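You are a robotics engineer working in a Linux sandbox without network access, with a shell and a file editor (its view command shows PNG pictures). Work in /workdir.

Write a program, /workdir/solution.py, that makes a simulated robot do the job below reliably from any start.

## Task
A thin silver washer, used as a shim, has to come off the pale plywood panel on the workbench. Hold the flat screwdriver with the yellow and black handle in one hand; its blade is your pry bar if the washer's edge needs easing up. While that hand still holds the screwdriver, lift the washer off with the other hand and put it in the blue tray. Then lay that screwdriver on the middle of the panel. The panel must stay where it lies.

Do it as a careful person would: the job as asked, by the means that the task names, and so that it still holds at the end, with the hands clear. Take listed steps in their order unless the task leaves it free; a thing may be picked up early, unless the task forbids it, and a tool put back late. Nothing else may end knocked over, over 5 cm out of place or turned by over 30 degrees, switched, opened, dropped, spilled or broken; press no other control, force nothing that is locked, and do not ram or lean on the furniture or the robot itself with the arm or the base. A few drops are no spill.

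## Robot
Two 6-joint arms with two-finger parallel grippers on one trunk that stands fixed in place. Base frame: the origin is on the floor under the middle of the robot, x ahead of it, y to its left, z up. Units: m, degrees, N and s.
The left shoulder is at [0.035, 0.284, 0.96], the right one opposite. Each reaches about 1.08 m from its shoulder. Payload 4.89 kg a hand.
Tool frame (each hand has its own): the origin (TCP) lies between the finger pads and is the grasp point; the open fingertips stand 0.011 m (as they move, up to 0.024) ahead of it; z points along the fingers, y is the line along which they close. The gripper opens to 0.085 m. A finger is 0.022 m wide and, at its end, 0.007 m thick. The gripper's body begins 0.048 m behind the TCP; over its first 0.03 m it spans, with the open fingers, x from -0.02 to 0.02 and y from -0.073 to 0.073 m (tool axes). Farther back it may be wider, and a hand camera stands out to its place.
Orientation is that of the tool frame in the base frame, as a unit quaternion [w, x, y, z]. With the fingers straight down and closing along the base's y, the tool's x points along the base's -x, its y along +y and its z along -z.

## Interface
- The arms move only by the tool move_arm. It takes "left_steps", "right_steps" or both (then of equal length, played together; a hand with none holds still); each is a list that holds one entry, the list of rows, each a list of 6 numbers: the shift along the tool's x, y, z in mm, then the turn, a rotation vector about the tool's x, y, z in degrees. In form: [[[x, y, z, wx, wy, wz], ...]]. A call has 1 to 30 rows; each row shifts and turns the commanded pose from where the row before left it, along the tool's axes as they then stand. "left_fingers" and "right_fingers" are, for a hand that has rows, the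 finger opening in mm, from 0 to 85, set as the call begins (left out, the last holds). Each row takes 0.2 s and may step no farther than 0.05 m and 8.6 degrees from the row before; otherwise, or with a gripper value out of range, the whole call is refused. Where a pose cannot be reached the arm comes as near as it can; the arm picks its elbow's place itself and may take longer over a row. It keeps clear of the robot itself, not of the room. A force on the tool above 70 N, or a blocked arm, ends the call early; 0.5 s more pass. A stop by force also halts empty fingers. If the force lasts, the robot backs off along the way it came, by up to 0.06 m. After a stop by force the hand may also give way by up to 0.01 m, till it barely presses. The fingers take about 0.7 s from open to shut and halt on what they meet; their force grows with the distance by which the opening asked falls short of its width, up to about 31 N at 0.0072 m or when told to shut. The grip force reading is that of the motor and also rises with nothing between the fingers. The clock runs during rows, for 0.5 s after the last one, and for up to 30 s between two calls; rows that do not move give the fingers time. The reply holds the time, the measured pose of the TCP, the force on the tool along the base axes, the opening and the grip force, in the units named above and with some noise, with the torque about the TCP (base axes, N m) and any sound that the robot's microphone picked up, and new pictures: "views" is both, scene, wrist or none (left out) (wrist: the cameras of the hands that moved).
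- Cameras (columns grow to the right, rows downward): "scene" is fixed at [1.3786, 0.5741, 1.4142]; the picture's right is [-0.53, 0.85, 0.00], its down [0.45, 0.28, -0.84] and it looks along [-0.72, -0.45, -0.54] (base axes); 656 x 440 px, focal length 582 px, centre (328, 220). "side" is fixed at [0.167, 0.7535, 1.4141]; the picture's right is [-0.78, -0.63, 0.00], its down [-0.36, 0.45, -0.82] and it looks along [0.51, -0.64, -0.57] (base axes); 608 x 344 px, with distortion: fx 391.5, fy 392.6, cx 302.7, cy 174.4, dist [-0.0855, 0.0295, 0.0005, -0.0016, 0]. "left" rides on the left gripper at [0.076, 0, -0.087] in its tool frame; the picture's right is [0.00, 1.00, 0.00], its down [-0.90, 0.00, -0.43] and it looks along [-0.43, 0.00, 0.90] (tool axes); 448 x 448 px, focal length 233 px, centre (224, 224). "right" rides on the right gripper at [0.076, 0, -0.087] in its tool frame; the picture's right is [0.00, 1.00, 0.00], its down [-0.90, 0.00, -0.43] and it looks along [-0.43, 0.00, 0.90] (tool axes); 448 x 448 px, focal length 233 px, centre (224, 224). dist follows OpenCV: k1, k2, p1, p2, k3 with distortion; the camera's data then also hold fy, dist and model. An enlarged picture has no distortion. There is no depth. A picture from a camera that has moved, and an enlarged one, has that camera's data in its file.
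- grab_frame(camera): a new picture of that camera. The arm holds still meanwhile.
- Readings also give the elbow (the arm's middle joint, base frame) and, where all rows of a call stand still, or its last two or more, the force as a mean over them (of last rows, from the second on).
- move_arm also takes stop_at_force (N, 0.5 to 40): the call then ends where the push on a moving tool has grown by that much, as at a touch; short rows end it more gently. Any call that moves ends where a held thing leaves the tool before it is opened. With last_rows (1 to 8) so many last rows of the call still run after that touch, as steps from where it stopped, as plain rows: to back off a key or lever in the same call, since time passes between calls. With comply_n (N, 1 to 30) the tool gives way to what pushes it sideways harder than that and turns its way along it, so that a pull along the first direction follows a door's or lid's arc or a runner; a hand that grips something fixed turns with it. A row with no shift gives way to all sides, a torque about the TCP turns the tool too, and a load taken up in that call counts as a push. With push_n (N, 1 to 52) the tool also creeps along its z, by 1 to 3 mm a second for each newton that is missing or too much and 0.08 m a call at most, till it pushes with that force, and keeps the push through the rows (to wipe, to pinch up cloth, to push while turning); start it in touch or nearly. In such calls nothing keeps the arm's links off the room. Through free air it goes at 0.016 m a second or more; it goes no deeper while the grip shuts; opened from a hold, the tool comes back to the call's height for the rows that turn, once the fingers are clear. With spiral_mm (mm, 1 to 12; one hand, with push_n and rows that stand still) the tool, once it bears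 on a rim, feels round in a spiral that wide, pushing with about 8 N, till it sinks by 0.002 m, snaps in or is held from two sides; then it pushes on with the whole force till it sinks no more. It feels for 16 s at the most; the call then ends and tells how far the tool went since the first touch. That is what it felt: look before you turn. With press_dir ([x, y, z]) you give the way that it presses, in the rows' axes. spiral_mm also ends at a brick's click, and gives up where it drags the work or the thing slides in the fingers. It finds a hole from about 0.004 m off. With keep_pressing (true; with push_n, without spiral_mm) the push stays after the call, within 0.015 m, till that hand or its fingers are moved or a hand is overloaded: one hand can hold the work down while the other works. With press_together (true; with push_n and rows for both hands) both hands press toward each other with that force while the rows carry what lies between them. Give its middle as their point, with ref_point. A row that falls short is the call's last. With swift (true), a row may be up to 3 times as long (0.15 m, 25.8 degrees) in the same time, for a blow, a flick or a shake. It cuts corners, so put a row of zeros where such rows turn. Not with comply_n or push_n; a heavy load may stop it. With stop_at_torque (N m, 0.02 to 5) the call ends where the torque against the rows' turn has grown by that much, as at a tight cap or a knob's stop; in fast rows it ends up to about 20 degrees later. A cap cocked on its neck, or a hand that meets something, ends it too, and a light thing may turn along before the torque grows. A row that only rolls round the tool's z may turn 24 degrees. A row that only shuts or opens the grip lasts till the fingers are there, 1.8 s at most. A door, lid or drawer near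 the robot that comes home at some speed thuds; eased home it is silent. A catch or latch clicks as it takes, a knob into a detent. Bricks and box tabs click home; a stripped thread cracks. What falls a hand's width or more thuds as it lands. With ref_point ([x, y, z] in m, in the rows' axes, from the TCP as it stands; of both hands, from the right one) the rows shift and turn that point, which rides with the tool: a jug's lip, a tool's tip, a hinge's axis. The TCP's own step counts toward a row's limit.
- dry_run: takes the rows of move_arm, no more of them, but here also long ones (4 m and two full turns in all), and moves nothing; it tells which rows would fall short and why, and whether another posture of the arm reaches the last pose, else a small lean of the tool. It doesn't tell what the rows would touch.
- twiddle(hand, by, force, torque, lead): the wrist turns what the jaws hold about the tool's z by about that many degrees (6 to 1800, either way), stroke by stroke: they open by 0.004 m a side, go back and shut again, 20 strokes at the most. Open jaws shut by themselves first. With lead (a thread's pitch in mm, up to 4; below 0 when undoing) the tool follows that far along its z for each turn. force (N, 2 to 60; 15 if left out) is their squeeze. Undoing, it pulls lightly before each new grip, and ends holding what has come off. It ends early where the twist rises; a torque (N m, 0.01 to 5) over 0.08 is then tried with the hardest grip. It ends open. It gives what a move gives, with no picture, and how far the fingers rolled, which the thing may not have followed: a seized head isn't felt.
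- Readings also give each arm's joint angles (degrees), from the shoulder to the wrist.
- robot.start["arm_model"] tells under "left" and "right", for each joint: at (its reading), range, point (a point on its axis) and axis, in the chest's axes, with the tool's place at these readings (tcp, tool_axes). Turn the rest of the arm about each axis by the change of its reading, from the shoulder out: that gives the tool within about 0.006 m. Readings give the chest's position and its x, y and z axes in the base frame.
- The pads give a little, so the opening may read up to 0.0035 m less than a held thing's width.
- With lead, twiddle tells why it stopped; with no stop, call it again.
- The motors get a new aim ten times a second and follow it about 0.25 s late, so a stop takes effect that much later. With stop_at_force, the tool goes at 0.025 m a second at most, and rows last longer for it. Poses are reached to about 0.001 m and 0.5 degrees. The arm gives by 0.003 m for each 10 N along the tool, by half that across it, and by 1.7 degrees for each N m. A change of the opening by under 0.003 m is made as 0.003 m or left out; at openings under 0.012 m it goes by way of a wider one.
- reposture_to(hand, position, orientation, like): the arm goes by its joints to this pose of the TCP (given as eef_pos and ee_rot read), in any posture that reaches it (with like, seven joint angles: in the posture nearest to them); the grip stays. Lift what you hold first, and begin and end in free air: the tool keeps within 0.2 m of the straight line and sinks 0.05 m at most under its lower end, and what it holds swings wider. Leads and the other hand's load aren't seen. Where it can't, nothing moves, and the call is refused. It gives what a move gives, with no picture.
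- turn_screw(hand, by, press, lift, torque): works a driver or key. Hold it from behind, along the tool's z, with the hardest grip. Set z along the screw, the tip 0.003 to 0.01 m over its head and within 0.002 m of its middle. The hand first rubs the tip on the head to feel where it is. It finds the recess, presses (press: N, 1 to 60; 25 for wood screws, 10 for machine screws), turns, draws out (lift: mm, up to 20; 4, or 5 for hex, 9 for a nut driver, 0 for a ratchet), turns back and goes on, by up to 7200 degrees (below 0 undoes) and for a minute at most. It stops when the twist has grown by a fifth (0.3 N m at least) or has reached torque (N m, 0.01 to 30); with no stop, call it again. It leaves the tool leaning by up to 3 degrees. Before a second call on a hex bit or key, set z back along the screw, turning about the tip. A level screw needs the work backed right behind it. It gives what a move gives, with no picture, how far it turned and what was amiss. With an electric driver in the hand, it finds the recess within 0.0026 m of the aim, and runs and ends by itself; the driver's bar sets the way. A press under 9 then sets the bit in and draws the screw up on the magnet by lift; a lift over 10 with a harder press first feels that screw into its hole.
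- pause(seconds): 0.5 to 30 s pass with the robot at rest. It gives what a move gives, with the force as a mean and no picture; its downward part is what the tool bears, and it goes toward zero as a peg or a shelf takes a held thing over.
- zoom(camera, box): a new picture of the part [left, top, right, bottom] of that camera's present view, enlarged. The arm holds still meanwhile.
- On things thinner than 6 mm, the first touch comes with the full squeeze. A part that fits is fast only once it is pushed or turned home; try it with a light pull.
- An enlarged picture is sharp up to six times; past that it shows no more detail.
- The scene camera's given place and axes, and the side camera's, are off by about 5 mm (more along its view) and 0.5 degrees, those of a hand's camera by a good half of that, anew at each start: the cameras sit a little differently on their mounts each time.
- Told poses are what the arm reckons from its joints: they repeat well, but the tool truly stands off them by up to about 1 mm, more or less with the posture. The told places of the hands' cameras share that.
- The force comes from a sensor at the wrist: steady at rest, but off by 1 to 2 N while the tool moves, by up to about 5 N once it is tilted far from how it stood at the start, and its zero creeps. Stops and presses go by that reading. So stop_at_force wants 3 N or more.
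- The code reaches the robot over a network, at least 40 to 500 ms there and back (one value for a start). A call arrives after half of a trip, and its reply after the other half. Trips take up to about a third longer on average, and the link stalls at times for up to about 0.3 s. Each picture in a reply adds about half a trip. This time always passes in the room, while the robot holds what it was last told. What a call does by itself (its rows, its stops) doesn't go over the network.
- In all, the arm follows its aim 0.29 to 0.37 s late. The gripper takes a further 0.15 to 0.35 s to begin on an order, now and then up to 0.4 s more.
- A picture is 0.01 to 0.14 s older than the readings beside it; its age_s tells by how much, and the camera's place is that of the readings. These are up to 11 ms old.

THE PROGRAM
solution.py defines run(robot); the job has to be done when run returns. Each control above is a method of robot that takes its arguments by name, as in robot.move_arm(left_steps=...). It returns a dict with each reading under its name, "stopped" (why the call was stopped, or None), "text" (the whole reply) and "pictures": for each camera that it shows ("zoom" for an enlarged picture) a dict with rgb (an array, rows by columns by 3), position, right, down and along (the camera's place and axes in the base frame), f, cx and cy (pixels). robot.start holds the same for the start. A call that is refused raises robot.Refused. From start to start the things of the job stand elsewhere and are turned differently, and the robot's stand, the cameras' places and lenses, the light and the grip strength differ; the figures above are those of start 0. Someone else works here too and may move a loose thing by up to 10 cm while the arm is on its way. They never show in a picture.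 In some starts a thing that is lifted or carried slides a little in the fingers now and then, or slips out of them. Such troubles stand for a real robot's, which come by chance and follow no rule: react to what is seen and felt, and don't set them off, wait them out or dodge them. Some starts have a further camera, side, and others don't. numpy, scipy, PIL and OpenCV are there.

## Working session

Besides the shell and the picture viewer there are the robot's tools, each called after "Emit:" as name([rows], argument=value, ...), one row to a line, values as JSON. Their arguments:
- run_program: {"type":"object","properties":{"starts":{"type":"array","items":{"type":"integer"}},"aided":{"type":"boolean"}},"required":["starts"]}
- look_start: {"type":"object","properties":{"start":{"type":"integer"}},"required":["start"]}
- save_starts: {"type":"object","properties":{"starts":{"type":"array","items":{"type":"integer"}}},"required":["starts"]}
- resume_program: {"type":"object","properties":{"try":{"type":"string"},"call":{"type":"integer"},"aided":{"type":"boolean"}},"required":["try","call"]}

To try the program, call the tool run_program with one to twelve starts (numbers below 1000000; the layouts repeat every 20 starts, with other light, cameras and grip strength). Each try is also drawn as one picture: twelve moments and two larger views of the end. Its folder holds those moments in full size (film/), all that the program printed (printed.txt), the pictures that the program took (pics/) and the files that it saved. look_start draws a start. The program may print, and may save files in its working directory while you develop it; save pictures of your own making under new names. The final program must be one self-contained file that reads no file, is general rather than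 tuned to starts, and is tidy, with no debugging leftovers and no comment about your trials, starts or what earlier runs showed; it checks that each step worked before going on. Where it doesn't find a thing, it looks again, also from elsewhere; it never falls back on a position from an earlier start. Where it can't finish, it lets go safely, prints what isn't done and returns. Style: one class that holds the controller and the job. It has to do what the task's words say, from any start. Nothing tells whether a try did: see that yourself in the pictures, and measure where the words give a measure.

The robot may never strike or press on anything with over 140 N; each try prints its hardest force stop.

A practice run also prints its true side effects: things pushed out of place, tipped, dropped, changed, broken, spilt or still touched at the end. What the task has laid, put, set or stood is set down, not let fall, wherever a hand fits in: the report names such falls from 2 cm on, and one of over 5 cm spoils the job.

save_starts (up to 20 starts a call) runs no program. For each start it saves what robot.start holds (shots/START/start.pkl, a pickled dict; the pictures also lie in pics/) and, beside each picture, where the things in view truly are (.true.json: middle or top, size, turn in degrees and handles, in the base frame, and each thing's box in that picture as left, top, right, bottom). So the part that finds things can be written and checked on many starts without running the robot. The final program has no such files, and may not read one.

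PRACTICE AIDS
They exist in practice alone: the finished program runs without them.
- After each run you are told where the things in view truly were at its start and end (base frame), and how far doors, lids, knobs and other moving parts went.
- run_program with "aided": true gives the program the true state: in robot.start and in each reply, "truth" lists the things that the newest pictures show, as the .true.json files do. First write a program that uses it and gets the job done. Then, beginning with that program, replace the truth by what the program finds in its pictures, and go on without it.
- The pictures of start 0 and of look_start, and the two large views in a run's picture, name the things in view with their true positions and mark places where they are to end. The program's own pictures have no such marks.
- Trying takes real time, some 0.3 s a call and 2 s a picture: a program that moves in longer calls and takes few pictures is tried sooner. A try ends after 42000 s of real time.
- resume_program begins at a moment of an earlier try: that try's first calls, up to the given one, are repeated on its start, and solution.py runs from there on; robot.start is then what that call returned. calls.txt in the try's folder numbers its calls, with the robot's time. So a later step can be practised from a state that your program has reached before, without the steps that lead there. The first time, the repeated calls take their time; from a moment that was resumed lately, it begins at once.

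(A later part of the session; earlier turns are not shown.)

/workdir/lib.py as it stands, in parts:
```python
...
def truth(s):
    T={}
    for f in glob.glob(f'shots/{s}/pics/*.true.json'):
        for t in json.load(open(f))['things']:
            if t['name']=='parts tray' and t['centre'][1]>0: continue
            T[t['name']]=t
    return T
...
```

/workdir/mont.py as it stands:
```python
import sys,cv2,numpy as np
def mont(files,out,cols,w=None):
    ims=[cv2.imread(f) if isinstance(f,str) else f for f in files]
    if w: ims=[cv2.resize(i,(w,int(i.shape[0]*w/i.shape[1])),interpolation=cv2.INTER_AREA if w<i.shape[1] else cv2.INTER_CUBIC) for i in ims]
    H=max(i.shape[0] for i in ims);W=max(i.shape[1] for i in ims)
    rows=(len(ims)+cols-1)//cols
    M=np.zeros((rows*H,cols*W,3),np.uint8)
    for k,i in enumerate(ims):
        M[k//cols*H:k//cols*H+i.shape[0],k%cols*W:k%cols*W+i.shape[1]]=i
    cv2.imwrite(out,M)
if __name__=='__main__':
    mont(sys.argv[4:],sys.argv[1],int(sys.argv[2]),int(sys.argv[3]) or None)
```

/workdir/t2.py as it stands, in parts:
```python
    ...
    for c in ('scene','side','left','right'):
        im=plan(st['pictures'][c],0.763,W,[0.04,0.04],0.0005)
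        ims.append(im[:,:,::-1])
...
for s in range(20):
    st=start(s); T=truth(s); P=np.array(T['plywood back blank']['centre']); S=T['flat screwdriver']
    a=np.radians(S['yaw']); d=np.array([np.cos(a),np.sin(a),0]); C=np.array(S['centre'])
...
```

View /workdir/v/a.png

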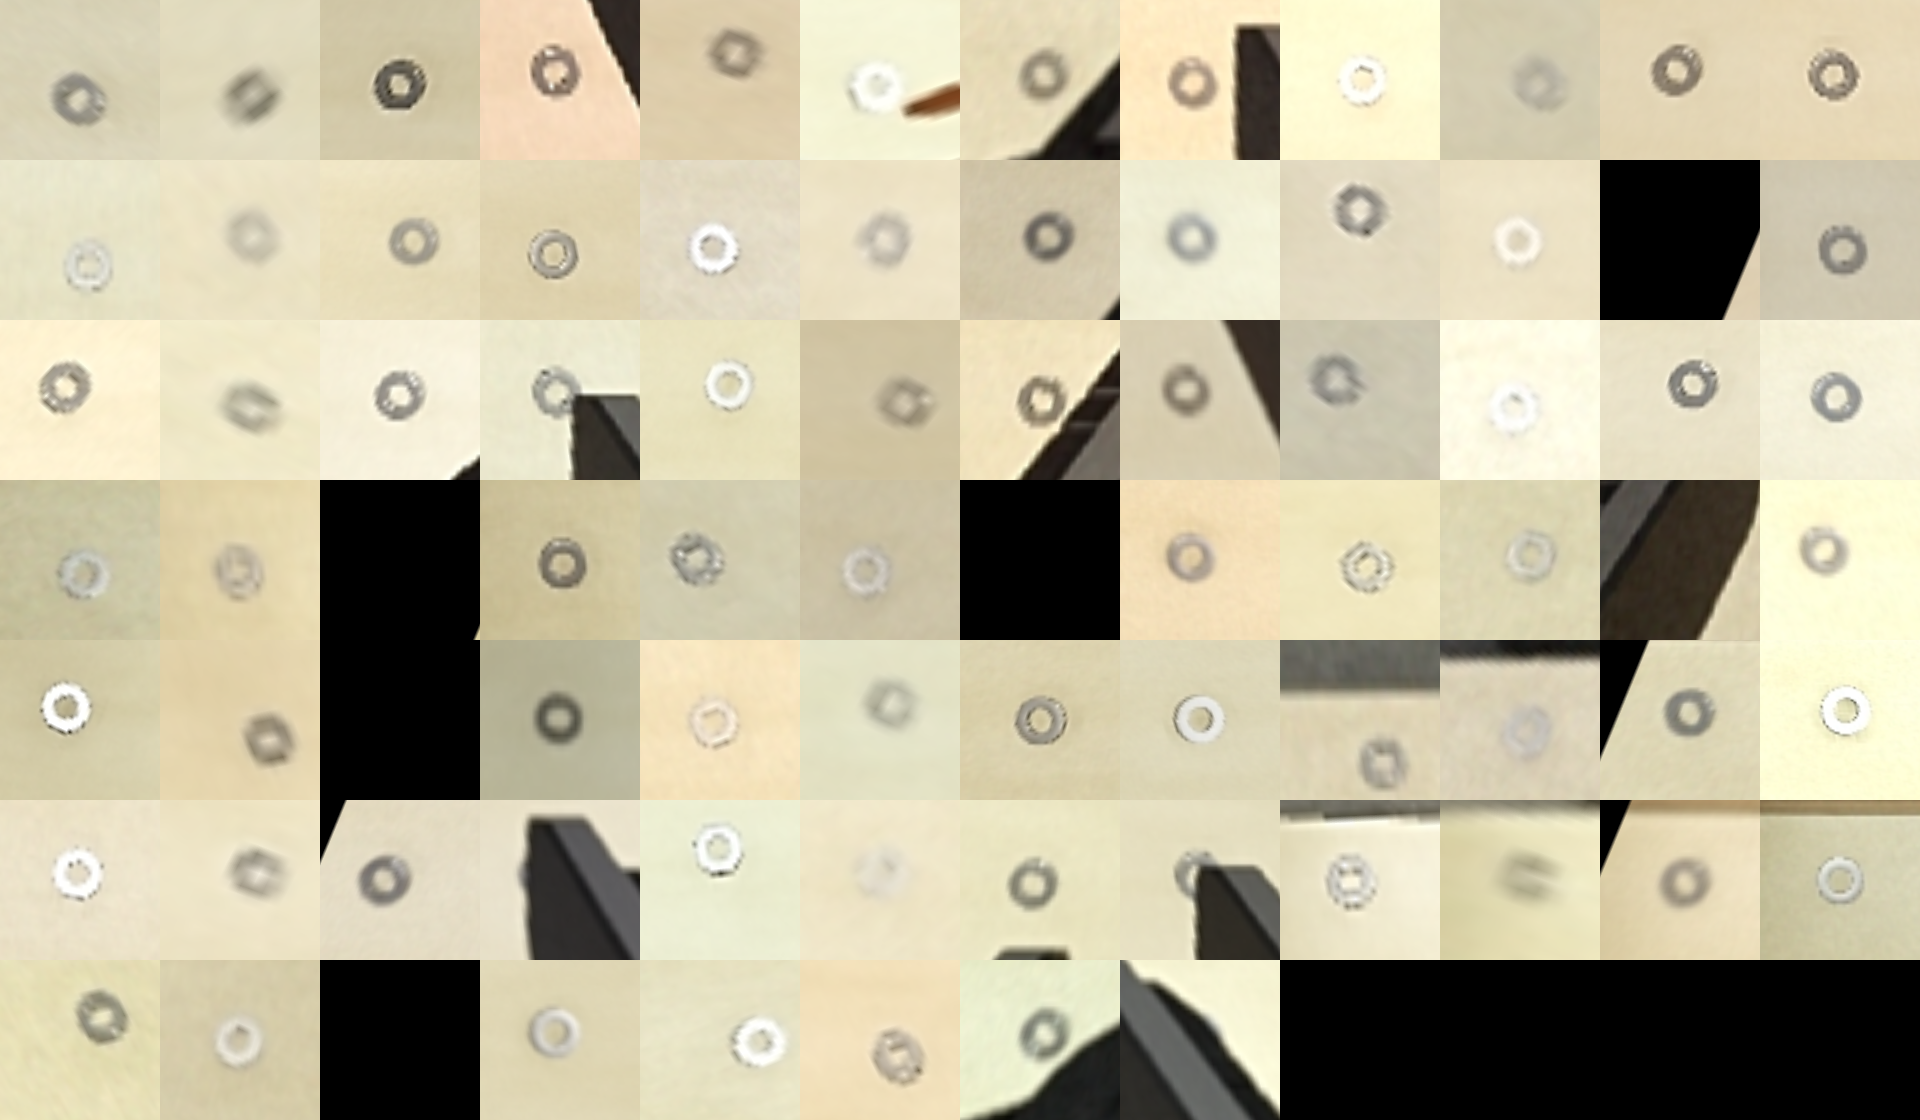

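```bash
cd /workdir; cp solution.py exp1.py; cat > solution.py <<'E'
"""Move a washer from a plywood panel into a blue tray, then lay a screwdriver on the panel.

The left hand holds the screwdriver while the right hand pinches the washer by its rim.
Things are found in top-down views made from the pictures; heights are settled by touch.
Lengths are in metres and angles in degrees. A hand at yaw 0 closes along the base's y.
"""
from collections import namedtuple

import cv2
import numpy as np
from scipy.spatial.transform import Rotation

Spot = namedtuple("Spot", "xy yaw score")

DRIVER_HAND, WASHER_HAND = "left", "right"

# The gripper.
FINGERS_DOWN = Rotation.from_quat([0, 1, 0, 0])
OPENINGS = (0.0, 0.024, 0.036, 0.045, 0.060, 0.085)
TIP_AHEAD = (0.0236, 0.0238, 0.0228, 0.0217, 0.0186, 0.0106)
FINGER_HALF_WIDTH, FINGER_THICKNESS, PAD_LENGTH = 0.011, 0.007, 0.037

# The things.
PANEL_HALF, PANEL_THICKNESS = (0.265, 0.155), 0.011
TRAY_HALF, TRAY_HEIGHT, TRAY_FLOOR = (0.065, 0.050), 0.026, 0.002
WASHER_RADIUS, WASHER_THICKNESS = 0.012, 0.0025
HANDLE_RADIUS, HANDLE_BEHIND_MIDDLE = 0.0155, 0.060

# Looks of the things from above: (layer, weight, from, to, half width) along each one's length.
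# A sixth number leaves out the middle of the patch up to that distance from its edge.
SHAPES = {
    "screwdriver": (
        ("yellow", 0.25, -0.105, -0.092, 0.013),
        ("dark", 0.45, -0.087, -0.026, 0.014),
        ("yellow", 0.30, -0.021, -0.002, 0.012),
        ("foreign", 0.10, 0.008, 0.103, 0.003),
        ("foreign", -0.30, -0.120, 0.012, 0.029, 0.009),
        ("yellow", -0.40, 0.008, 0.100, 0.012),
    ),
    "tray": (
        ("blue", 0.5, -0.063, 0.063, 0.048, 0.015),
        ("blue", -0.5, -0.080, 0.080, 0.065, 0.013),
    ),
    "panel": (
        ("pale", 0.5, -0.263, 0.263, 0.153, 0.014),
        ("pale", -0.5, -0.281, 0.281, 0.171, 0.014),
    ),
}
GOOD_SCORE = {"screwdriver": 0.45, "tray": 0.40, "panel": 0.30, "washer": 5.0}

WORK_AREA_MIDDLE, WORK_AREA_HALF = (0.75, 0.10), (0.45, 0.85)


class WasherJob:
    """The controller and the job."""

    def __init__(self, robot):
        self.robot = robot
        self.state = robot.start
        self.mount_error = {hand: np.zeros(3) for hand in ("left", "right")}
        self.mount_quality = {hand: 0.0 for hand in ("left", "right")}

    # ------------------------------------------------------------------ readings

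    def position(self, hand):
        return np.array(self.state[f"{hand}_eef_pos"])

    def rotation(self, hand):
        w, x, y, z = self.state[f"{hand}_ee_rot"]
        return Rotation.from_quat([x, y, z, w])

    def opening(self, hand):
        return self.state[f"{hand}_grip_width"]

    @staticmethod
    def tip_ahead(opening):
        return float(np.interp(opening, OPENINGS, TIP_AHEAD))

    @staticmethod
    def heading(yaw):
        return np.array([np.cos(np.radians(yaw)), np.sin(np.radians(yaw))])

    # ------------------------------------------------------------------ cameras

    @staticmethod
    def project(view, points):
        """Picture columns and rows of base-frame points; points out of sight land outside."""
        offset = points - view["position"]
        depth = np.maximum(offset @ view["along"], 1e-3)
        a = np.clip(offset @ view["right"] / depth, -1.5, 1.5)
        b = np.clip(offset @ view["down"] / depth, -1.5, 1.5)
        if view.get("dist") is not None:
            k1, k2, p1, p2, k3 = view["dist"]
            r = a * a + b * b
            gain = 1 + r * (k1 + r * (k2 + r * k3))
            a, b = (a * gain + 2 * p1 * a * b + p2 * (r + 2 * a * a),
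                    b * gain + 2 * p2 * a * b + p1 * (r + 2 * b * b))
        return (view["cx"] - 0.5 + view["f"] * a,
                view["cy"] - 0.5 + view.get("fy", view["f"]) * b)

    def calibrate(self, hand, picture):
        """Find how far a hand camera sits off its told place, from the outline of the fingertips."""
        inner, tip = self.opening(hand) / 2, self.tip_ahead(self.opening(hand))
        x, outer = FINGER_HALF_WIDTH, inner + FINGER_THICKNESS
        outline = np.array([(x, outer, tip - 0.008), (x, outer, tip), (x, inner, tip),
                            (-x, inner, tip), (-x, inner, tip - 0.015)])
        share = np.linspace(0.15, 0.85, 6)[:, None]
        tcp, turn = self.position(hand), self.rotation(hand)
        points, normals = [], []
        for side in (1, -1):
            corners = tcp + turn.apply(outline * (1, side, 1))
            for start, end in zip(corners, corners[1:]):
                du, dv = np.diff(self.project(picture, np.array([start, end])))[:, 0]
                points.append(start + share * (end - start))
                normals.append(np.tile(side * np.array([-dv, du]) / np.hypot(du, dv), (len(share), 1)))
        points, normals = np.vstack(points), 1.5 * np.vstack(normals)
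        across, deep = np.arange(-20, 21) * 0.0005, np.arange(-8, 9) * 0.00125
        errors = np.stack(np.meshgrid(across, across, deep), -1).reshape(-1, 3)
        errors = errors @ np.array([picture["right"], picture["down"], picture["along"]])
        u, v = self.project(picture, points - errors[:, None])
        red = np.log(picture["rgb"][..., 0].astype(np.float32) + 20)
        outside, inside = (cv2.remap(red, np.float32(u + sign * normals[:, 0]),
                                     np.float32(v + sign * normals[:, 1]), cv2.INTER_LINEAR)
                           for sign in (1, -1))
        scores = np.tanh((outside - inside) / 0.6).mean(1)
        if scores.max() > max(0.5, self.mount_quality[hand]):
            self.mount_quality[hand] = scores.max()
            self.mount_error[hand] = turn.inv().apply(errors[scores.argmax()])

    def view(self, camera, picture):
        """A picture with its camera's place corrected and the hand's own parts masked out."""
        view = dict(picture, free=np.full(picture["rgb"].shape[:2], 255, np.uint8))
        if camera not in self.mount_error:
            return view
        if self.opening(camera) > 0.08:
            self.calibrate(camera, picture)
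        tcp, turn = self.position(camera), self.rotation(camera)
        view["position"] = picture["position"] + turn.apply(self.mount_error[camera])
        inner, tip = self.opening(camera) / 2, self.tip_ahead(self.opening(camera))
        pad = [(x, y, z) for x in (-0.012, 0.012) for y, z in (
            (inner - 0.001, tip + 0.001), (inner + 0.009, tip + 0.001), (inner + 0.016, tip - 0.02),
            (inner - 0.001, tip - PAD_LENGTH), (inner + 0.018, tip - PAD_LENGTH))]
        links = [(x, y, z) for x in (-0.02, 0.02) for y, z in (
            (inner, tip - PAD_LENGTH), (inner + 0.025, tip - PAD_LENGTH + 0.005),
            (0.075, -0.055), (0.075, -0.075), (0.005, -0.075))]
        body = [(x, y, z) for x in (-0.04, 0.02) for y in (0.0, 0.04) for z in (-0.068, -0.08)]
        for part in (pad, links, body):
            for side in (1, -1):
                pixels = self.project(view, tcp + turn.apply(np.array(part) * (1, side, 1)))
                cv2.fillConvexPoly(view["free"], cv2.convexHull(np.int32(np.column_stack(pixels))), 0)
        return view

    def top_down(self, view, height, middle, half, cell):
        """The picture laid on a level plane (rows along x, columns along y), and where it shows."""
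        xs, ys = (middle[i] + cell * np.arange(-round(half[i] / cell), round(half[i] / cell) + 1)
                  for i in (0, 1))
        grid = np.dstack([*np.meshgrid(xs, ys, indexing="ij"), np.full((len(xs), len(ys)), height)])
        u, v = (np.float32(c) for c in self.project(view, grid))
        rgb = cv2.remap(np.float32(view["rgb"]), u, v, cv2.INTER_LINEAR, borderMode=cv2.BORDER_REPLICATE)
        return rgb, cv2.remap(view["free"], u, v, cv2.INTER_NEAREST) > 0, grid[..., :2]

    @staticmethod
    def local_mean(values, seen, sigma):
        weight = np.float32(seen)
        return (cv2.GaussianBlur(values * weight, (0, 0), sigma)
                / (cv2.GaussianBlur(weight, (0, 0), sigma) + 1e-4))

    # ------------------------------------------------------------------ finding things

    def bench_height(self, views):
        """Height of the level plane on which the views agree best."""
        def agreement(height):
            details = []
            for view in views:
                rgb, seen, _ = self.top_down(view, height, WORK_AREA_MIDDLE, WORK_AREA_HALF, 0.006)
                shade = np.log(rgb[..., 1] + 20)
                detail = self.local_mean(shade, seen, 1) - self.local_mean(shade, seen, 4)
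                details.append(np.tanh(detail / 0.08) * seen)
            return sum((a * b).sum() for i, a in enumerate(details) for b in details[:i])

        rough = max(np.arange(0.55, 0.96, 0.015), key=agreement)
        return max(rough + np.arange(-0.012, 0.013, 0.002), key=agreement)

    def layers(self, name, rgb, seen, cell):
        """The colour cues that a thing's shape is matched against; zero where nothing shows."""
        red, green, blue = np.log(np.moveaxis(rgb, -1, 0) + 8)
        if name == "tray":
            return {"blue": np.clip((blue - red - 0.3) / 0.15, -1, 1) * seen}
        if name == "panel":
            pale = np.maximum(green, np.median(green[seen]) - 0.3)
            return {"pale": np.tanh((pale - self.local_mean(pale, seen, 0.02 / cell)) / 0.06) * seen}
        warmth = rgb[..., 0] - rgb[..., 2]
        wood = seen & (warmth >= np.median(warmth[seen]))
        tint, shade = 2 * green - red - blue, red - np.median(red[wood])
        yellow = np.clip((tint - np.median(tint[wood]) - 0.12) / 0.2, 0, 1)
        dark = np.clip((-shade - 0.3) / 0.35, 0, 1) * (1 - yellow)
        grey = np.clip((np.median((red - blue)[wood]) - (red - blue) - 0.1) / 0.15, 0, 1)
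        foreign = np.maximum(np.maximum(yellow, dark), 0.5 * grey)
        return {"yellow": yellow * seen, "dark": dark * seen, "foreign": foreign * seen}

    @staticmethod
    def stencils(name, yaw, cell):
        """One weight image for each layer of a thing's shape, turned by yaw."""
        shape = SHAPES[name]
        reach = int(max(np.hypot(max(-part[2], part[3]), part[4]) for part in shape) / cell) + 1
        x, y = np.mgrid[-reach:reach + 1, -reach:reach + 1] * cell
        cos, sin = WasherJob.heading(yaw)
        along, across = x * cos + y * sin, np.abs(y * cos - x * sin)
        stencils = {}
        for layer, weight, start, end, half_width, *rim in shape:
            depth = np.minimum(np.minimum(along - start, end - along), half_width - across)
            if rim:
                depth = np.minimum(depth, rim[0] - depth)
            patch = np.clip(depth / cell + 0.5, 0, 1)
            stencils[layer] = stencils.get(layer, 0) + np.float32(weight * patch / patch.sum())
        return stencils

    def match(self, name, view, height, middle, half, cell, yaws):
        """Best fit of a thing's shape with its middle within half of the given one."""
        margin = len(next(iter(self.stencils(name, 0, cell).values()))) // 2
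        rgb, seen, grid = self.top_down(view, height, middle, np.add(half, margin * cell), cell)
        best = Spot(np.array(middle), 0.0, 0.0)
        if seen.sum() < 100:
            return best
        layers = self.layers(name, rgb, seen, cell)
        for yaw in yaws:
            scores = sum(cv2.matchTemplate(np.float32(layers[layer]), stencil, cv2.TM_CCORR)
                         for layer, stencil in self.stencils(name, yaw, cell).items())
            _, score, _, (column, row) = cv2.minMaxLoc(scores)
            if score > best.score:
                best = Spot(grid[row + margin, column + margin], float(yaw), score)
        return best

    def match_washer(self, view, height, middle, half):
        """The disc that stands out from its surroundings in all directions, bright or dark."""
        cell, reach, sectors = 0.001, 21, 12
        rgb, seen, grid = self.top_down(view, height, middle, np.add(half, reach * cell), cell)
        lab = cv2.cvtColor(rgb / 255, cv2.COLOR_RGB2Lab) * np.float32((1, 1.5, 1.5))
        x, y = np.mgrid[-reach:reach + 1, -reach:reach + 1] * cell
        radius = np.hypot(x, y) - WASHER_RADIUS
        sector = np.floor(np.arctan2(y, x) / (2 * np.pi) * sectors + 0.5) % sectors
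        steps, clutter = [], []
        for index in range(sectors):
            zones = [np.float32((sector == index) & (radius >= low) & (radius < high))
                     for low, high in ((-0.0045, -0.0005), (0.001, 0.0045), (0.005, 0.009))]
            ring, near, far = (cv2.filter2D(lab, -1, zone / zone.sum()) for zone in zones)
            shown = cv2.filter2D(np.float32(~seen), -1, zones[0] + zones[1]) < 0.5
            steps.append(np.linalg.norm(ring - near, axis=-1) * shown)
            clutter.append(np.linalg.norm(near - far, axis=-1) * shown)
        steps = np.sort(steps, axis=0)
        scores = steps[2:sectors // 2].mean(0) - np.median(clutter, axis=0)
        scores = cv2.GaussianBlur(scores, (0, 0), 1)[reach:-reach, reach:-reach]
        _, score, _, (column, row) = cv2.minMaxLoc(scores)
        return Spot(grid[row + reach, column + reach], 0.0, score)

    def find(self, name, view, height, middle=WORK_AREA_MIDDLE, half=WORK_AREA_HALF):
        """Where a thing is in one view, or None; height is that of its outline."""
        if name == "washer":
            spot = self.match_washer(view, height, middle, half)
        else:
            cell, step = (0.008, 3) if name == "panel" else (0.004, 6)
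            yaws = np.arange(0, 360 if name == "screwdriver" else 180, step)
            spot = self.match(name, view, height, middle, half, cell, yaws)
            spot = self.match(name, view, height, spot.xy, (3 * cell, 3 * cell), cell / 4,
                              spot.yaw + np.linspace(-step, step, 13))
        return spot
E
cat > t3.py <<'E'
from lib import *
import time,importlib,solution as S
class Fake: pass
ims=[]
for s in range(20):
    r=Fake(); r.start=start(s); T=truth(s); j=S.WasherJob(r)
    t0=time.time()
    V={c:j.view(c,p) for c,p in r.start['pictures'].items()}
    t1=time.time()
    z=j.bench_height(list(V.values())); z3=j.bench_height([V[c] for c in ('scene','left','right')])
    print(s,'z',round(z,3),round(z3,3),{h:((j.mount_error[h]*1000).round(1).tolist(),round(float(j.mount_quality[h]),2)) for h in j.mount_error},round(t1-t0,1),round(time.time()-t1,1))
    for c,v in V.items():
        out=f'    {c:6}'
        for n,tn,h in (('screwdriver','flat screwdriver',0.7655),('tray','parts tray',0.776),('panel','plywood back blank',0.761),('washer','washer',0.7622)):
            t0=time.time()
            if n=='washer': sp=j.find(n,v,h,T['plywood back blank']['centre'][:2],(0.14,0.25))
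            else: sp=j.find(n,v,h)
            if tn in T:
                e=(sp.xy-T[tn]['centre'][:2])*1000; m=360 if n=='screwdriver' else 180
                ey=(sp.yaw-T[tn]['yaw']-(90 if n=='panel' else 0)+m/2)%m-m/2
                out+=f' | {n[:4]} {e[0]:5.0f} {e[1]:5.0f} {ey if n!="washer" else 0:6.1f} s={sp.score:5.2f}'
            else: out+=f' | {n[:4]} {sp.xy.round(2)} s={sp.score:5.2f}'
        print(out)
    if s<6:
        for h in ('left','right'):
            im=V[h]['rgb'][:,:,::-1].copy(); im[V[h]['free']==0,2]=160; ims.append(im)
mont(ims,'v/a.png',4)
E
time python3 t3.py
```

```text
0 z 0.756 0.756 {'left': ([1.1, -1.0, 4.7], 0.77), 'right': ([-3.6, 3.0, 5.2], 0.78)} 0.2 0.5
    scene  | scre     6    -3   -6.0 s= 0.87 | tray    13     0   -1.0 s= 0.82 | pane     6    -1    0.0 s= 0.89 | wash     9    -2    0.0 s=13.35
    right  | scre   513  -596  -88.0 s= 0.23 | tray    -7     1    0.0 s= 0.97 | pane    -6     3    0.0 s= 0.44 | wash    -5    -1    0.0 s=24.80
    left   | scre    -6  -109 -180.0 s= 0.88 | tray   164   361   87.0 s= 0.24 | pane    -4    -1    0.0 s= 0.56 | wash    -1     2    0.0 s=32.09
    side   | scre     3    -2    4.0 s= 0.82 | tray     5    11    3.0 s= 0.81 | pane     8     5    0.0 s= 0.85 | wash     8     5    0.0 s= 8.32
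1 z 0.76 0.762 {'left': ([-3.4, -0.0, 2.5], 0.8), 'right': ([0.6, 3.5, 4.5], 0.71)} 0.1 0.4
    scene  | scre   -12     6   -1.0 s= 0.82 | tray   -10    17   -1.0 s= 0.77 | pane   -14     5    0.0 s= 0.88 | wash   -14     6    0.0 s=12.02
    right  | scre  -135  -773  105.0 s= 0.44 | tray    -4    -1   -1.0 s= 0.96 | pane    -2     1    0.0 s= 0.36 | wash    -2    -2    0.0 s=19.74
    left   | scre  -107    23 -177.0 s= 0.93 | tray   -31   318   18.0 s= 0.24 | pane     0     3    0.0 s= 0.67 | wash   -49   275    0.0 s= 0.69
    side   | scre  -104    18  175.0 s= 0.74 | tray     4    -6   -1.0 s= 0.94 | pane     2    -3    0.0 s= 0.75 | wash   -18    84    0.0 s=21.30
2 z 0.754 0.756 {'left': ([-1.5, 0.5, 2.0], 0.82), 'right': ([-0.5, 1.5, 1.1], 0.73)} 0.1 0.5
    scene  | scre    21  -106 -178.0 s= 0.91 | tray     4     3    0.0 s= 0.86 | pane    -2     1    0.5 s= 0.84 | wash    -1     1    0.0 s=13.48
    right  | scre   467  -429 -151.0 s= 0.44 | tray    -2    -1    0.0 s= 0.98 | pane    -4    -3    0.0 s= 0.49 | wash    -2    -2    0.0 s=23.33
    left   | scre    -5    -4    2.0 s= 0.94 | tray    68   412  -40.0 s= 0.24 | pane    -6    -3    0.0 s= 0.44 | wash    -4     0    0.0 s=23.77
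    side   | scre     6     3   -2.0 s= 0.88 | tray     4    19    1.0 s= 0.88 | pane     0     7    0.0 s= 0.80 | wash     3    10    0.0 s= 3.53
3 z 0.756 0.749 {'left': ([3.5, -1.0, -3.9], 0.74), 'right': ([5.4, 5.0, 2.6], 0.79)} 0.2 0.5
    scene  | scre    77   -89 -180.0 s= 0.82 | tray    12     7    0.0 s= 0.79 | pane    10     3    0.0 s= 0.78 | wash    11     4    0.0 s= 6.41
    right  | scre   496  -432   54.0 s= 0.13 | tray    -1     1    0.0 s= 0.98 | pane     0     1   -0.5 s= 0.61 | wash     2     1    0.0 s=15.88
    left   | scre    -1    -3    2.0 s= 0.92 | tray   145   805   47.0 s= 0.24 | pane    -4    -1    0.0 s= 0.51 | wash    -1     2    0.0 s=17.59
    side   | scre     0     7   -4.0 s= 0.84 | tray     3    12    1.0 s= 0.93 | pane    -4     7    0.0 s= 0.89 | wash    -3     5    0.0 s= 3.90
4 z 0.758 0.756 {'left': ([-1.1, -2.5, 2.3], 0.82), 'right': ([1.4, 4.0, -0.7], 0.81)} 0.2 0.5
    scene  | scre     3    -1    2.0 s= 0.95 | tray     7    -6    2.0 s= 0.83 | pane     4    -5    0.5 s= 0.90 | wash     3    -4    0.0 s=11.25
    right  | scre   -97  -307   20.0 s= 0.43 | tray    -3     3   -1.0 s= 0.99 | pane    -4     1    0.0 s= 0.73 | wash    -1     1    0.0 s=13.58
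    left   | scre    -1     8   -2.0 s= 0.94 | tray   162   532  -24.0 s= 0.24 | pane   108   109   89.0 s= 0.34 | wash    -2     3    0.0 s=22.54
    side   | scre     6     6    3.0 s= 0.75 | tray    -1     1   -1.0 s= 0.88 | pane    -2     3    0.0 s= 0.90 | wash    -1     3    0.0 s= 5.52
5 z 0.762 0.771 {'left': ([-0.9, 0.5, -0.4], 0.83), 'right': ([5.1, -1.0, -0.3], 0.76)} 0.2 0.5
    scene  | scre   -18     2   -1.0 s= 0.84 | tray   -14     3    0.0 s= 0.90 | pane   -14     1    0.0 s= 0.88 | wash   -15    -1    0.0 s=17.87
    right  | scre   426  -793   58.0 s= 0.39 | tray    -2     0    0.0 s= 0.99 | pane     0     3    0.0 s= 0.40 | wash     1    -0    0.0 s=19.49
    left   | scre  -102   -43 -179.0 s= 0.94 | tray   107   830  -36.0 s= 0.24 | pane    -4    -1    0.0 s= 0.45 | wash    34    79    0.0 s= 0.38
    side   | scre     2   -10   -3.0 s= 0.79 | tray     1    -2    0.0 s= 0.88 | pane    -2     1    0.0 s= 0.86 | wash    -1    -1    0.0 s= 6.38
6 z 0.756 0.76 {'left': ([0.1, 2.0, -1.3], 0.79), 'right': ([1.2, -0.0, -3.6], 0.75)} 0.2 0.5
    scene  | scre    -2    -6    4.0 s= 0.65 | tray    -4    -7    1.0 s= 0.91 | pane    -8    -7    0.0 s= 0.80 | wash    -7    -7    0.0 s=20.83
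    right  | scre  -135  -297    9.0 s= 0.41 | tray    -7     1   -3.0 s= 0.61 | pane    -4     1    0.0 s= 0.59 | wash    -3    -3    0.0 s= 1.84
    left   | scre   268   -38    8.0 s= 0.50 | tray     5   373   35.0 s= 0.24 | pane    -2    -1    0.0 s= 0.49 | wash    -1     0    0.0 s=23.96
    side   | scre    24   110  178.0 s= 0.84 | tray     5    15   -1.0 s= 0.84 | pane     2     5    0.0 s= 0.89 | wash     3     2    0.0 s= 7.24
7 z 0.758 0.764 {'left': ([-0.3, -2.0, -2.9], 0.78), 'right': ([-0.5, 4.0, -0.2], 0.74)} 0.2 0.5
    scene  | scre    -8     3   -6.0 s= 0.85 | tray    -7     3    0.0 s= 0.78 | pane    -8     5    0.0 s= 0.83 | wash    -9     5    0.0 s=12.92
    right  | scre  -136  -514   54.0 s= 0.46 | tray    -6    -1   -1.0 s= 0.90 | pane    -6     1    0.0 s= 0.38 | wash    -3    -3    0.0 s=16.56
    left   | scre   -88   -66 -180.0 s= 0.92 | tray    62   316   37.0 s= 0.23 | pane     2    -3    0.0 s= 0.62 | wash    -5   179    0.0 s= 0.86
    side   | scre   -92   -57 -180.0 s= 0.80 | tray     2    21   -1.0 s= 0.88 | pane     0    11    0.0 s= 0.85 | wash     1    11    0.0 s= 6.82
8 z 0.76 0.771 {'left': ([-1.0, -0.5, -6.0], 0.79), 'right': ([-0.2, 1.5, 2.7], 0.74)} 0.2 0.5
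    scene  | scre   -11   -13   -1.0 s= 0.86 | tray   -12   -10    2.0 s= 0.80 | pane   -10   -11    0.0 s= 0.89 | wash   -11   -14    0.0 s= 9.50
    right  | scre  -289  -898   35.0 s= 0.44 | tray    -2     0    0.0 s= 0.99 | pane    -4     1    0.0 s= 0.35 | wash    -2    -2    0.0 s=24.70
    left   | scre   -56   -95  179.0 s= 0.87 | tray   177   329  -13.0 s= 0.23 | pane    -4    -1    0.0 s= 0.52 | wash    -3     1    0.0 s=27.23
    side   | scre     6    -7   -4.0 s= 0.85 | tray     6    -2    0.0 s= 0.91 | pane     2    -3    0.0 s= 0.83 | wash     3    -3    0.0 s= 5.41
9 z 0.758 0.754 {'left': ([5.3, -0.5, -3.0], 0.86), 'right': ([1.2, 0.5, 3.3], 0.85)} 0.2 0.5
    scene  | scre    16    13   -1.0 s= 0.66 | tray     6    -1    0.0 s= 0.97 | pane     8     3    0.0 s= 0.84 | wash   111   -64    0.0 s=21.46
    right  | scre  -381  -776   17.0 s= 0.15 | tray    -1     2    0.0 s= 0.94 | pane    -2     3    0.0 s= 0.57 | wash     0     1    0.0 s=22.22
    left   | scre     1    11   -2.0 s= 0.81 | tray   142   812  -66.0 s= 0.24 | pane    -2    -1    0.0 s= 0.43 | wash   149   353    0.0 s= 0.63
    side   | scre     3    -2    5.0 s= 0.77 | tray    11     2   -1.0 s= 0.96 | pane     2    -1    0.5 s= 0.83 | wash     3    -1    0.0 s= 5.98
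10 z 0.758 0.76 {'left': ([0.1, 1.5, -1.3], 0.85), 'right': ([0.3, 4.0, 2.9], 0.78)} 0.2 0.5
    scene  | scre    -6    -5    2.0 s= 0.87 | tray     4   -11    1.0 s= 0.85 | pane    -2   -11    0.5 s= 0.90 | wash    -2   -14    0.0 s=10.16
    right  | scre  -291  -908  166.0 s= 0.36 | tray    -4     1    0.0 s= 0.97 | pane    -4     1    0.0 s= 0.41 | wash    -2    -2    0.0 s=17.60
    left   | scre    -7    -1   -2.0 s= 0.93 | tray   197   506  -54.0 s= 0.24 | pane   108   107   89.5 s= 0.37 | wash    88   178    0.0 s= 0.54
    side   | scre     4    -5    0.0 s= 0.69 | tray     5    -7    0.0 s= 0.93 | pane     4    -7    0.0 s= 0.87 | wash     4    -7    0.0 s= 6.60
11 z 0.758 0.754 {'left': ([1.5, -1.5, -2.0], 0.62), 'right': ([-0.0, 3.5, -0.0], 0.74)} 0.2 0.5
    scene  | scre    -1     6    0.0 s= 0.89 | tray     3     5    0.0 s= 0.86 | pane     2     3    0.0 s= 0.91 | wash     3     2    0.0 s= 9.40
    right  | scre   389  -641   -7.0 s= 0.44 | tray    -4    -1    0.0 s= 0.96 | pane    -4     1    0.0 s= 0.44 | wash    -4    -4    0.0 s=16.67
    left   | scre  -110    -4 -170.0 s= 0.61 | tray    34   766   76.0 s= 0.24 | pane    -4     3    0.0 s= 0.52 | wash    33    85    0.0 s= 0.75
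    side   | scre   -11     4   -3.0 s= 0.79 | tray     0     6    0.0 s= 0.71 | pane    -4     5    0.0 s= 0.89 | wash    -3     6    0.0 s= 6.16
12 z 0.756 0.762 {'left': ([1.9, -4.0, -0.5], 0.76), 'right': ([-0.3, 1.0, 4.0], 0.66)} 0.2 0.5
    scene  | scre    -1   -15    3.0 s= 0.84 | tray    -5    -8    0.0 s= 0.89 | pane    -8    -9    0.0 s= 0.87 | wash    -7    -7    0.0 s=23.22
    right  | scre   465  -741  118.0 s= 0.45 | tray    -7     2    0.0 s= 0.78 | pane    -4     1    0.0 s= 0.60 | wash    -4     0    0.0 s=22.10
    left   | scre     4     4    0.0 s= 0.86 | tray   133   490   66.0 s= 0.24 | pane   112   109  -90.0 s= 0.34 | wash     6   161    0.0 s= 0.55
    side   | scre    79    91 -180.0 s= 0.74 | tray    18    20   -2.0 s= 0.91 | pane    10    11    0.0 s= 0.79 | wash     9    14    0.0 s=13.58
13 z 0.762 0.76 {'left': ([0.2, -1.5, 4.2], 0.75), 'right': ([0.0, 0.5, 0.0], 0.74)} 0.2 0.5
    scene  | scre     2     1    0.0 s= 0.76 | tray     2    -6   -1.0 s= 0.92 | pane    -2    -5    0.0 s= 0.88 | wash    -1    -4    0.0 s= 6.58
    right  | scre  -130  -808  145.0 s= 0.37 | tray    -1     1    0.0 s= 0.99 | pane    -2     3    0.0 s= 0.46 | wash     0     2    0.0 s=14.51
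    left   | scre    -5     3   -2.0 s= 0.90 | tray   216   399   88.0 s= 0.24 | pane    -2    -1    0.0 s= 0.55 | wash     0     1    0.0 s=17.81
    side   | scre   -70    93 -177.0 s= 0.83 | tray    -8    17    1.0 s= 0.87 | pane   -10     5    0.0 s= 0.85 | wash    -8     5    0.0 s= 6.27
14 z 0.747 0.741 {'left': ([0.2, 0.5, -2.7], 0.8), 'right': ([-3.5, -1.0, 3.9], 0.7)} 0.2 0.5
    scene  | scre    20     5    5.0 s= 0.80 | tray    27    15    0.0 s= 0.97 | pane    16     9    0.0 s= 0.77 | wash    21    11    0.0 s=10.52
    right  | scre   407  -680  156.0 s= 0.44 | tray    -1    -0    0.0 s= 0.99 | pane    -2     3    0.0 s= 0.39 | wash    -1     0    0.0 s=20.00
    left   | scre     0     8   -2.0 s= 0.77 | tray   188   757   60.0 s= 0.24 | pane    -4     1    0.0 s= 0.60 | wash    -3     2    0.0 s=23.66
    side   | scre    15    -1   -2.0 s= 0.65 | tray     8     3    0.0 s= 0.97 | pane     4     3    0.0 s= 0.75 | wash     3     4    0.0 s= 4.81
15 z 0.756 0.758 {'left': ([-1.1, 3.5, 2.3], 0.81), 'right': ([3.2, 5.0, 0.2], 0.73)} 0.2 0.5
    scene  | scre   -13     6   -1.0 s= 0.75 | tray     0    -1    1.0 s= 0.98 | pane    -4    -1    0.0 s= 0.88 | wash    -4    -2    0.0 s=12.39
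    right  | scre  -116  -426  -42.0 s= 0.42 | tray    -9    -1   -1.0 s= 0.95 | pane    -6    -1    0.0 s= 0.46 | wash   163  -167    0.0 s= 0.58
    left   | scre    -7    -5   -5.0 s= 0.87 | tray    53   386   38.0 s= 0.24 | pane    -2    -3    0.0 s= 0.46 | wash     0    -3    0.0 s=23.67
    side   | scre    -3     9   -1.0 s= 0.82 | tray    -3    17    0.0 s= 0.89 | pane    -4     9    0.0 s= 0.88 | wash    -4     6    0.0 s= 9.27
16 z 0.769 0.769 {'left': ([1.7, 0.0, 2.2], 0.83), 'right': ([-1.0, -1.0, 0.9], 0.67)} 0.2 0.6
    scene  | scre   -14     4    0.0 s= 0.77 | tray   -10     1    0.0 s= 0.98 | pane   -16    -1    0.5 s= 0.87 | wash   -15    -1    0.0 s=10.45
    right  | scre  -233  -406    1.0 s= 0.43 | tray    -4    -1   -1.0 s= 0.79 | pane    -2    -1   -0.5 s= 0.58 | wash   128  -250    0.0 s= 0.61
    left   | scre    -7     2   -6.0 s= 0.84 | tray   106   758  -89.0 s= 0.24 | pane    -2    -3    0.0 s= 0.59 | wash     0    -3    0.0 s=22.91
    side   | scre   273  -124  -89.0 s= 0.62 | tray    -3     0    0.0 s= 0.93 | pane    -6     3    0.0 s= 0.88 | wash    -5    -2    0.0 s= 2.02
17 z 0.756 0.758 {'left': ([0.7, -2.5, 3.1], 0.75), 'right': ([3.1, 0.5, -5.4], 0.63)} 0.2 0.5
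    scene  | scre     1   -13   -3.0 s= 0.75 | tray     3    -4   -1.0 s= 0.97 | pane     0    -5    0.0 s= 0.85 | wash     2    -5    0.0 s= 7.20
    right  | scre  -291  -711 -111.0 s= 0.16 | tray    -2     3    0.0 s= 0.85 | pane    -4     3    0.0 s= 0.52 | wash    -1     1    0.0 s=12.36
    left   | scre  -101   -37 -178.0 s= 0.97 | tray    44   773  -37.0 s= 0.24 | pane     0    -1    0.0 s= 0.53 | wash     0     2    0.0 s=15.37
    side   | scre  -110   -32 -179.0 s= 0.70 | tray    -1    16    0.0 s= 0.83 | pane    -4     3    0.0 s= 0.86 | wash    -2     1    0.0 s= 3.51
18 z 0.762 0.764 {'left': ([0.8, -1.0, 1.8], 0.83), 'right': ([-3.3, 5.5, 8.1], 0.66)} 0.2 0.5
    scene  | scre    -6    16   -1.0 s= 0.72 | tray    -9    14    1.0 s= 0.85 | pane   -12     9    0.0 s= 0.89 | wash   -12    10    0.0 s=16.62
    right  | scre  -183 -1036  156.0 s= 0.41 | tray    -3    -1    0.0 s= 0.98 | pane   106  -247  -90.0 s= 0.36 | wash    -3    -1    0.0 s=12.36
    left   | scre   386  -168 -110.0 s= 0.63 | tray   226   817   51.0 s= 0.24 | pane    -2    -1    0.0 s= 0.51 | wash   -71   381    0.0 s= 0.58
    side   | scre     4    -1    0.0 s= 0.63 | tray    -0    -2   -2.0 s= 0.81 | pane     0    -1    0.0 s= 0.85 | wash    -1    -1    0.0 s= 6.70
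19 z 0.753 0.753 {'left': ([0.9, -2.0, 0.4], 0.8), 'right': ([3.5, -1.5, -3.9], 0.72)} 0.2 0.5
    scene  | scre     8    31    3.0 s= 0.78 | tray     2    12    0.0 s= 0.98 | pane     0    23    0.0 s= 0.74 | wash    -2  -138    0.0 s=24.45
    right  | scre  -371  -845   55.0 s= 0.13 | tray    -4     1    0.0 s= 0.98 | pane    -4     3    0.0 s= 0.48 | wash    82  -238    0.0 s= 0.82
    left   | scre   350  -140  161.0 s= 0.54 | tray    27   481  -42.0 s= 0.23 | pane    -4    -1    0.0 s= 0.39 | wash    97   250    0.0 s= 0.57
    side   | scre    97    66 -178.0 s= 0.80 | tray    15    16    0.0 s= 0.93 | pane     8     9    0.0 s= 0.87 | wash    10    10    0.0 s=10.10
real	2m9.742s
user	2m8.438s
sys	0m1.900s
```

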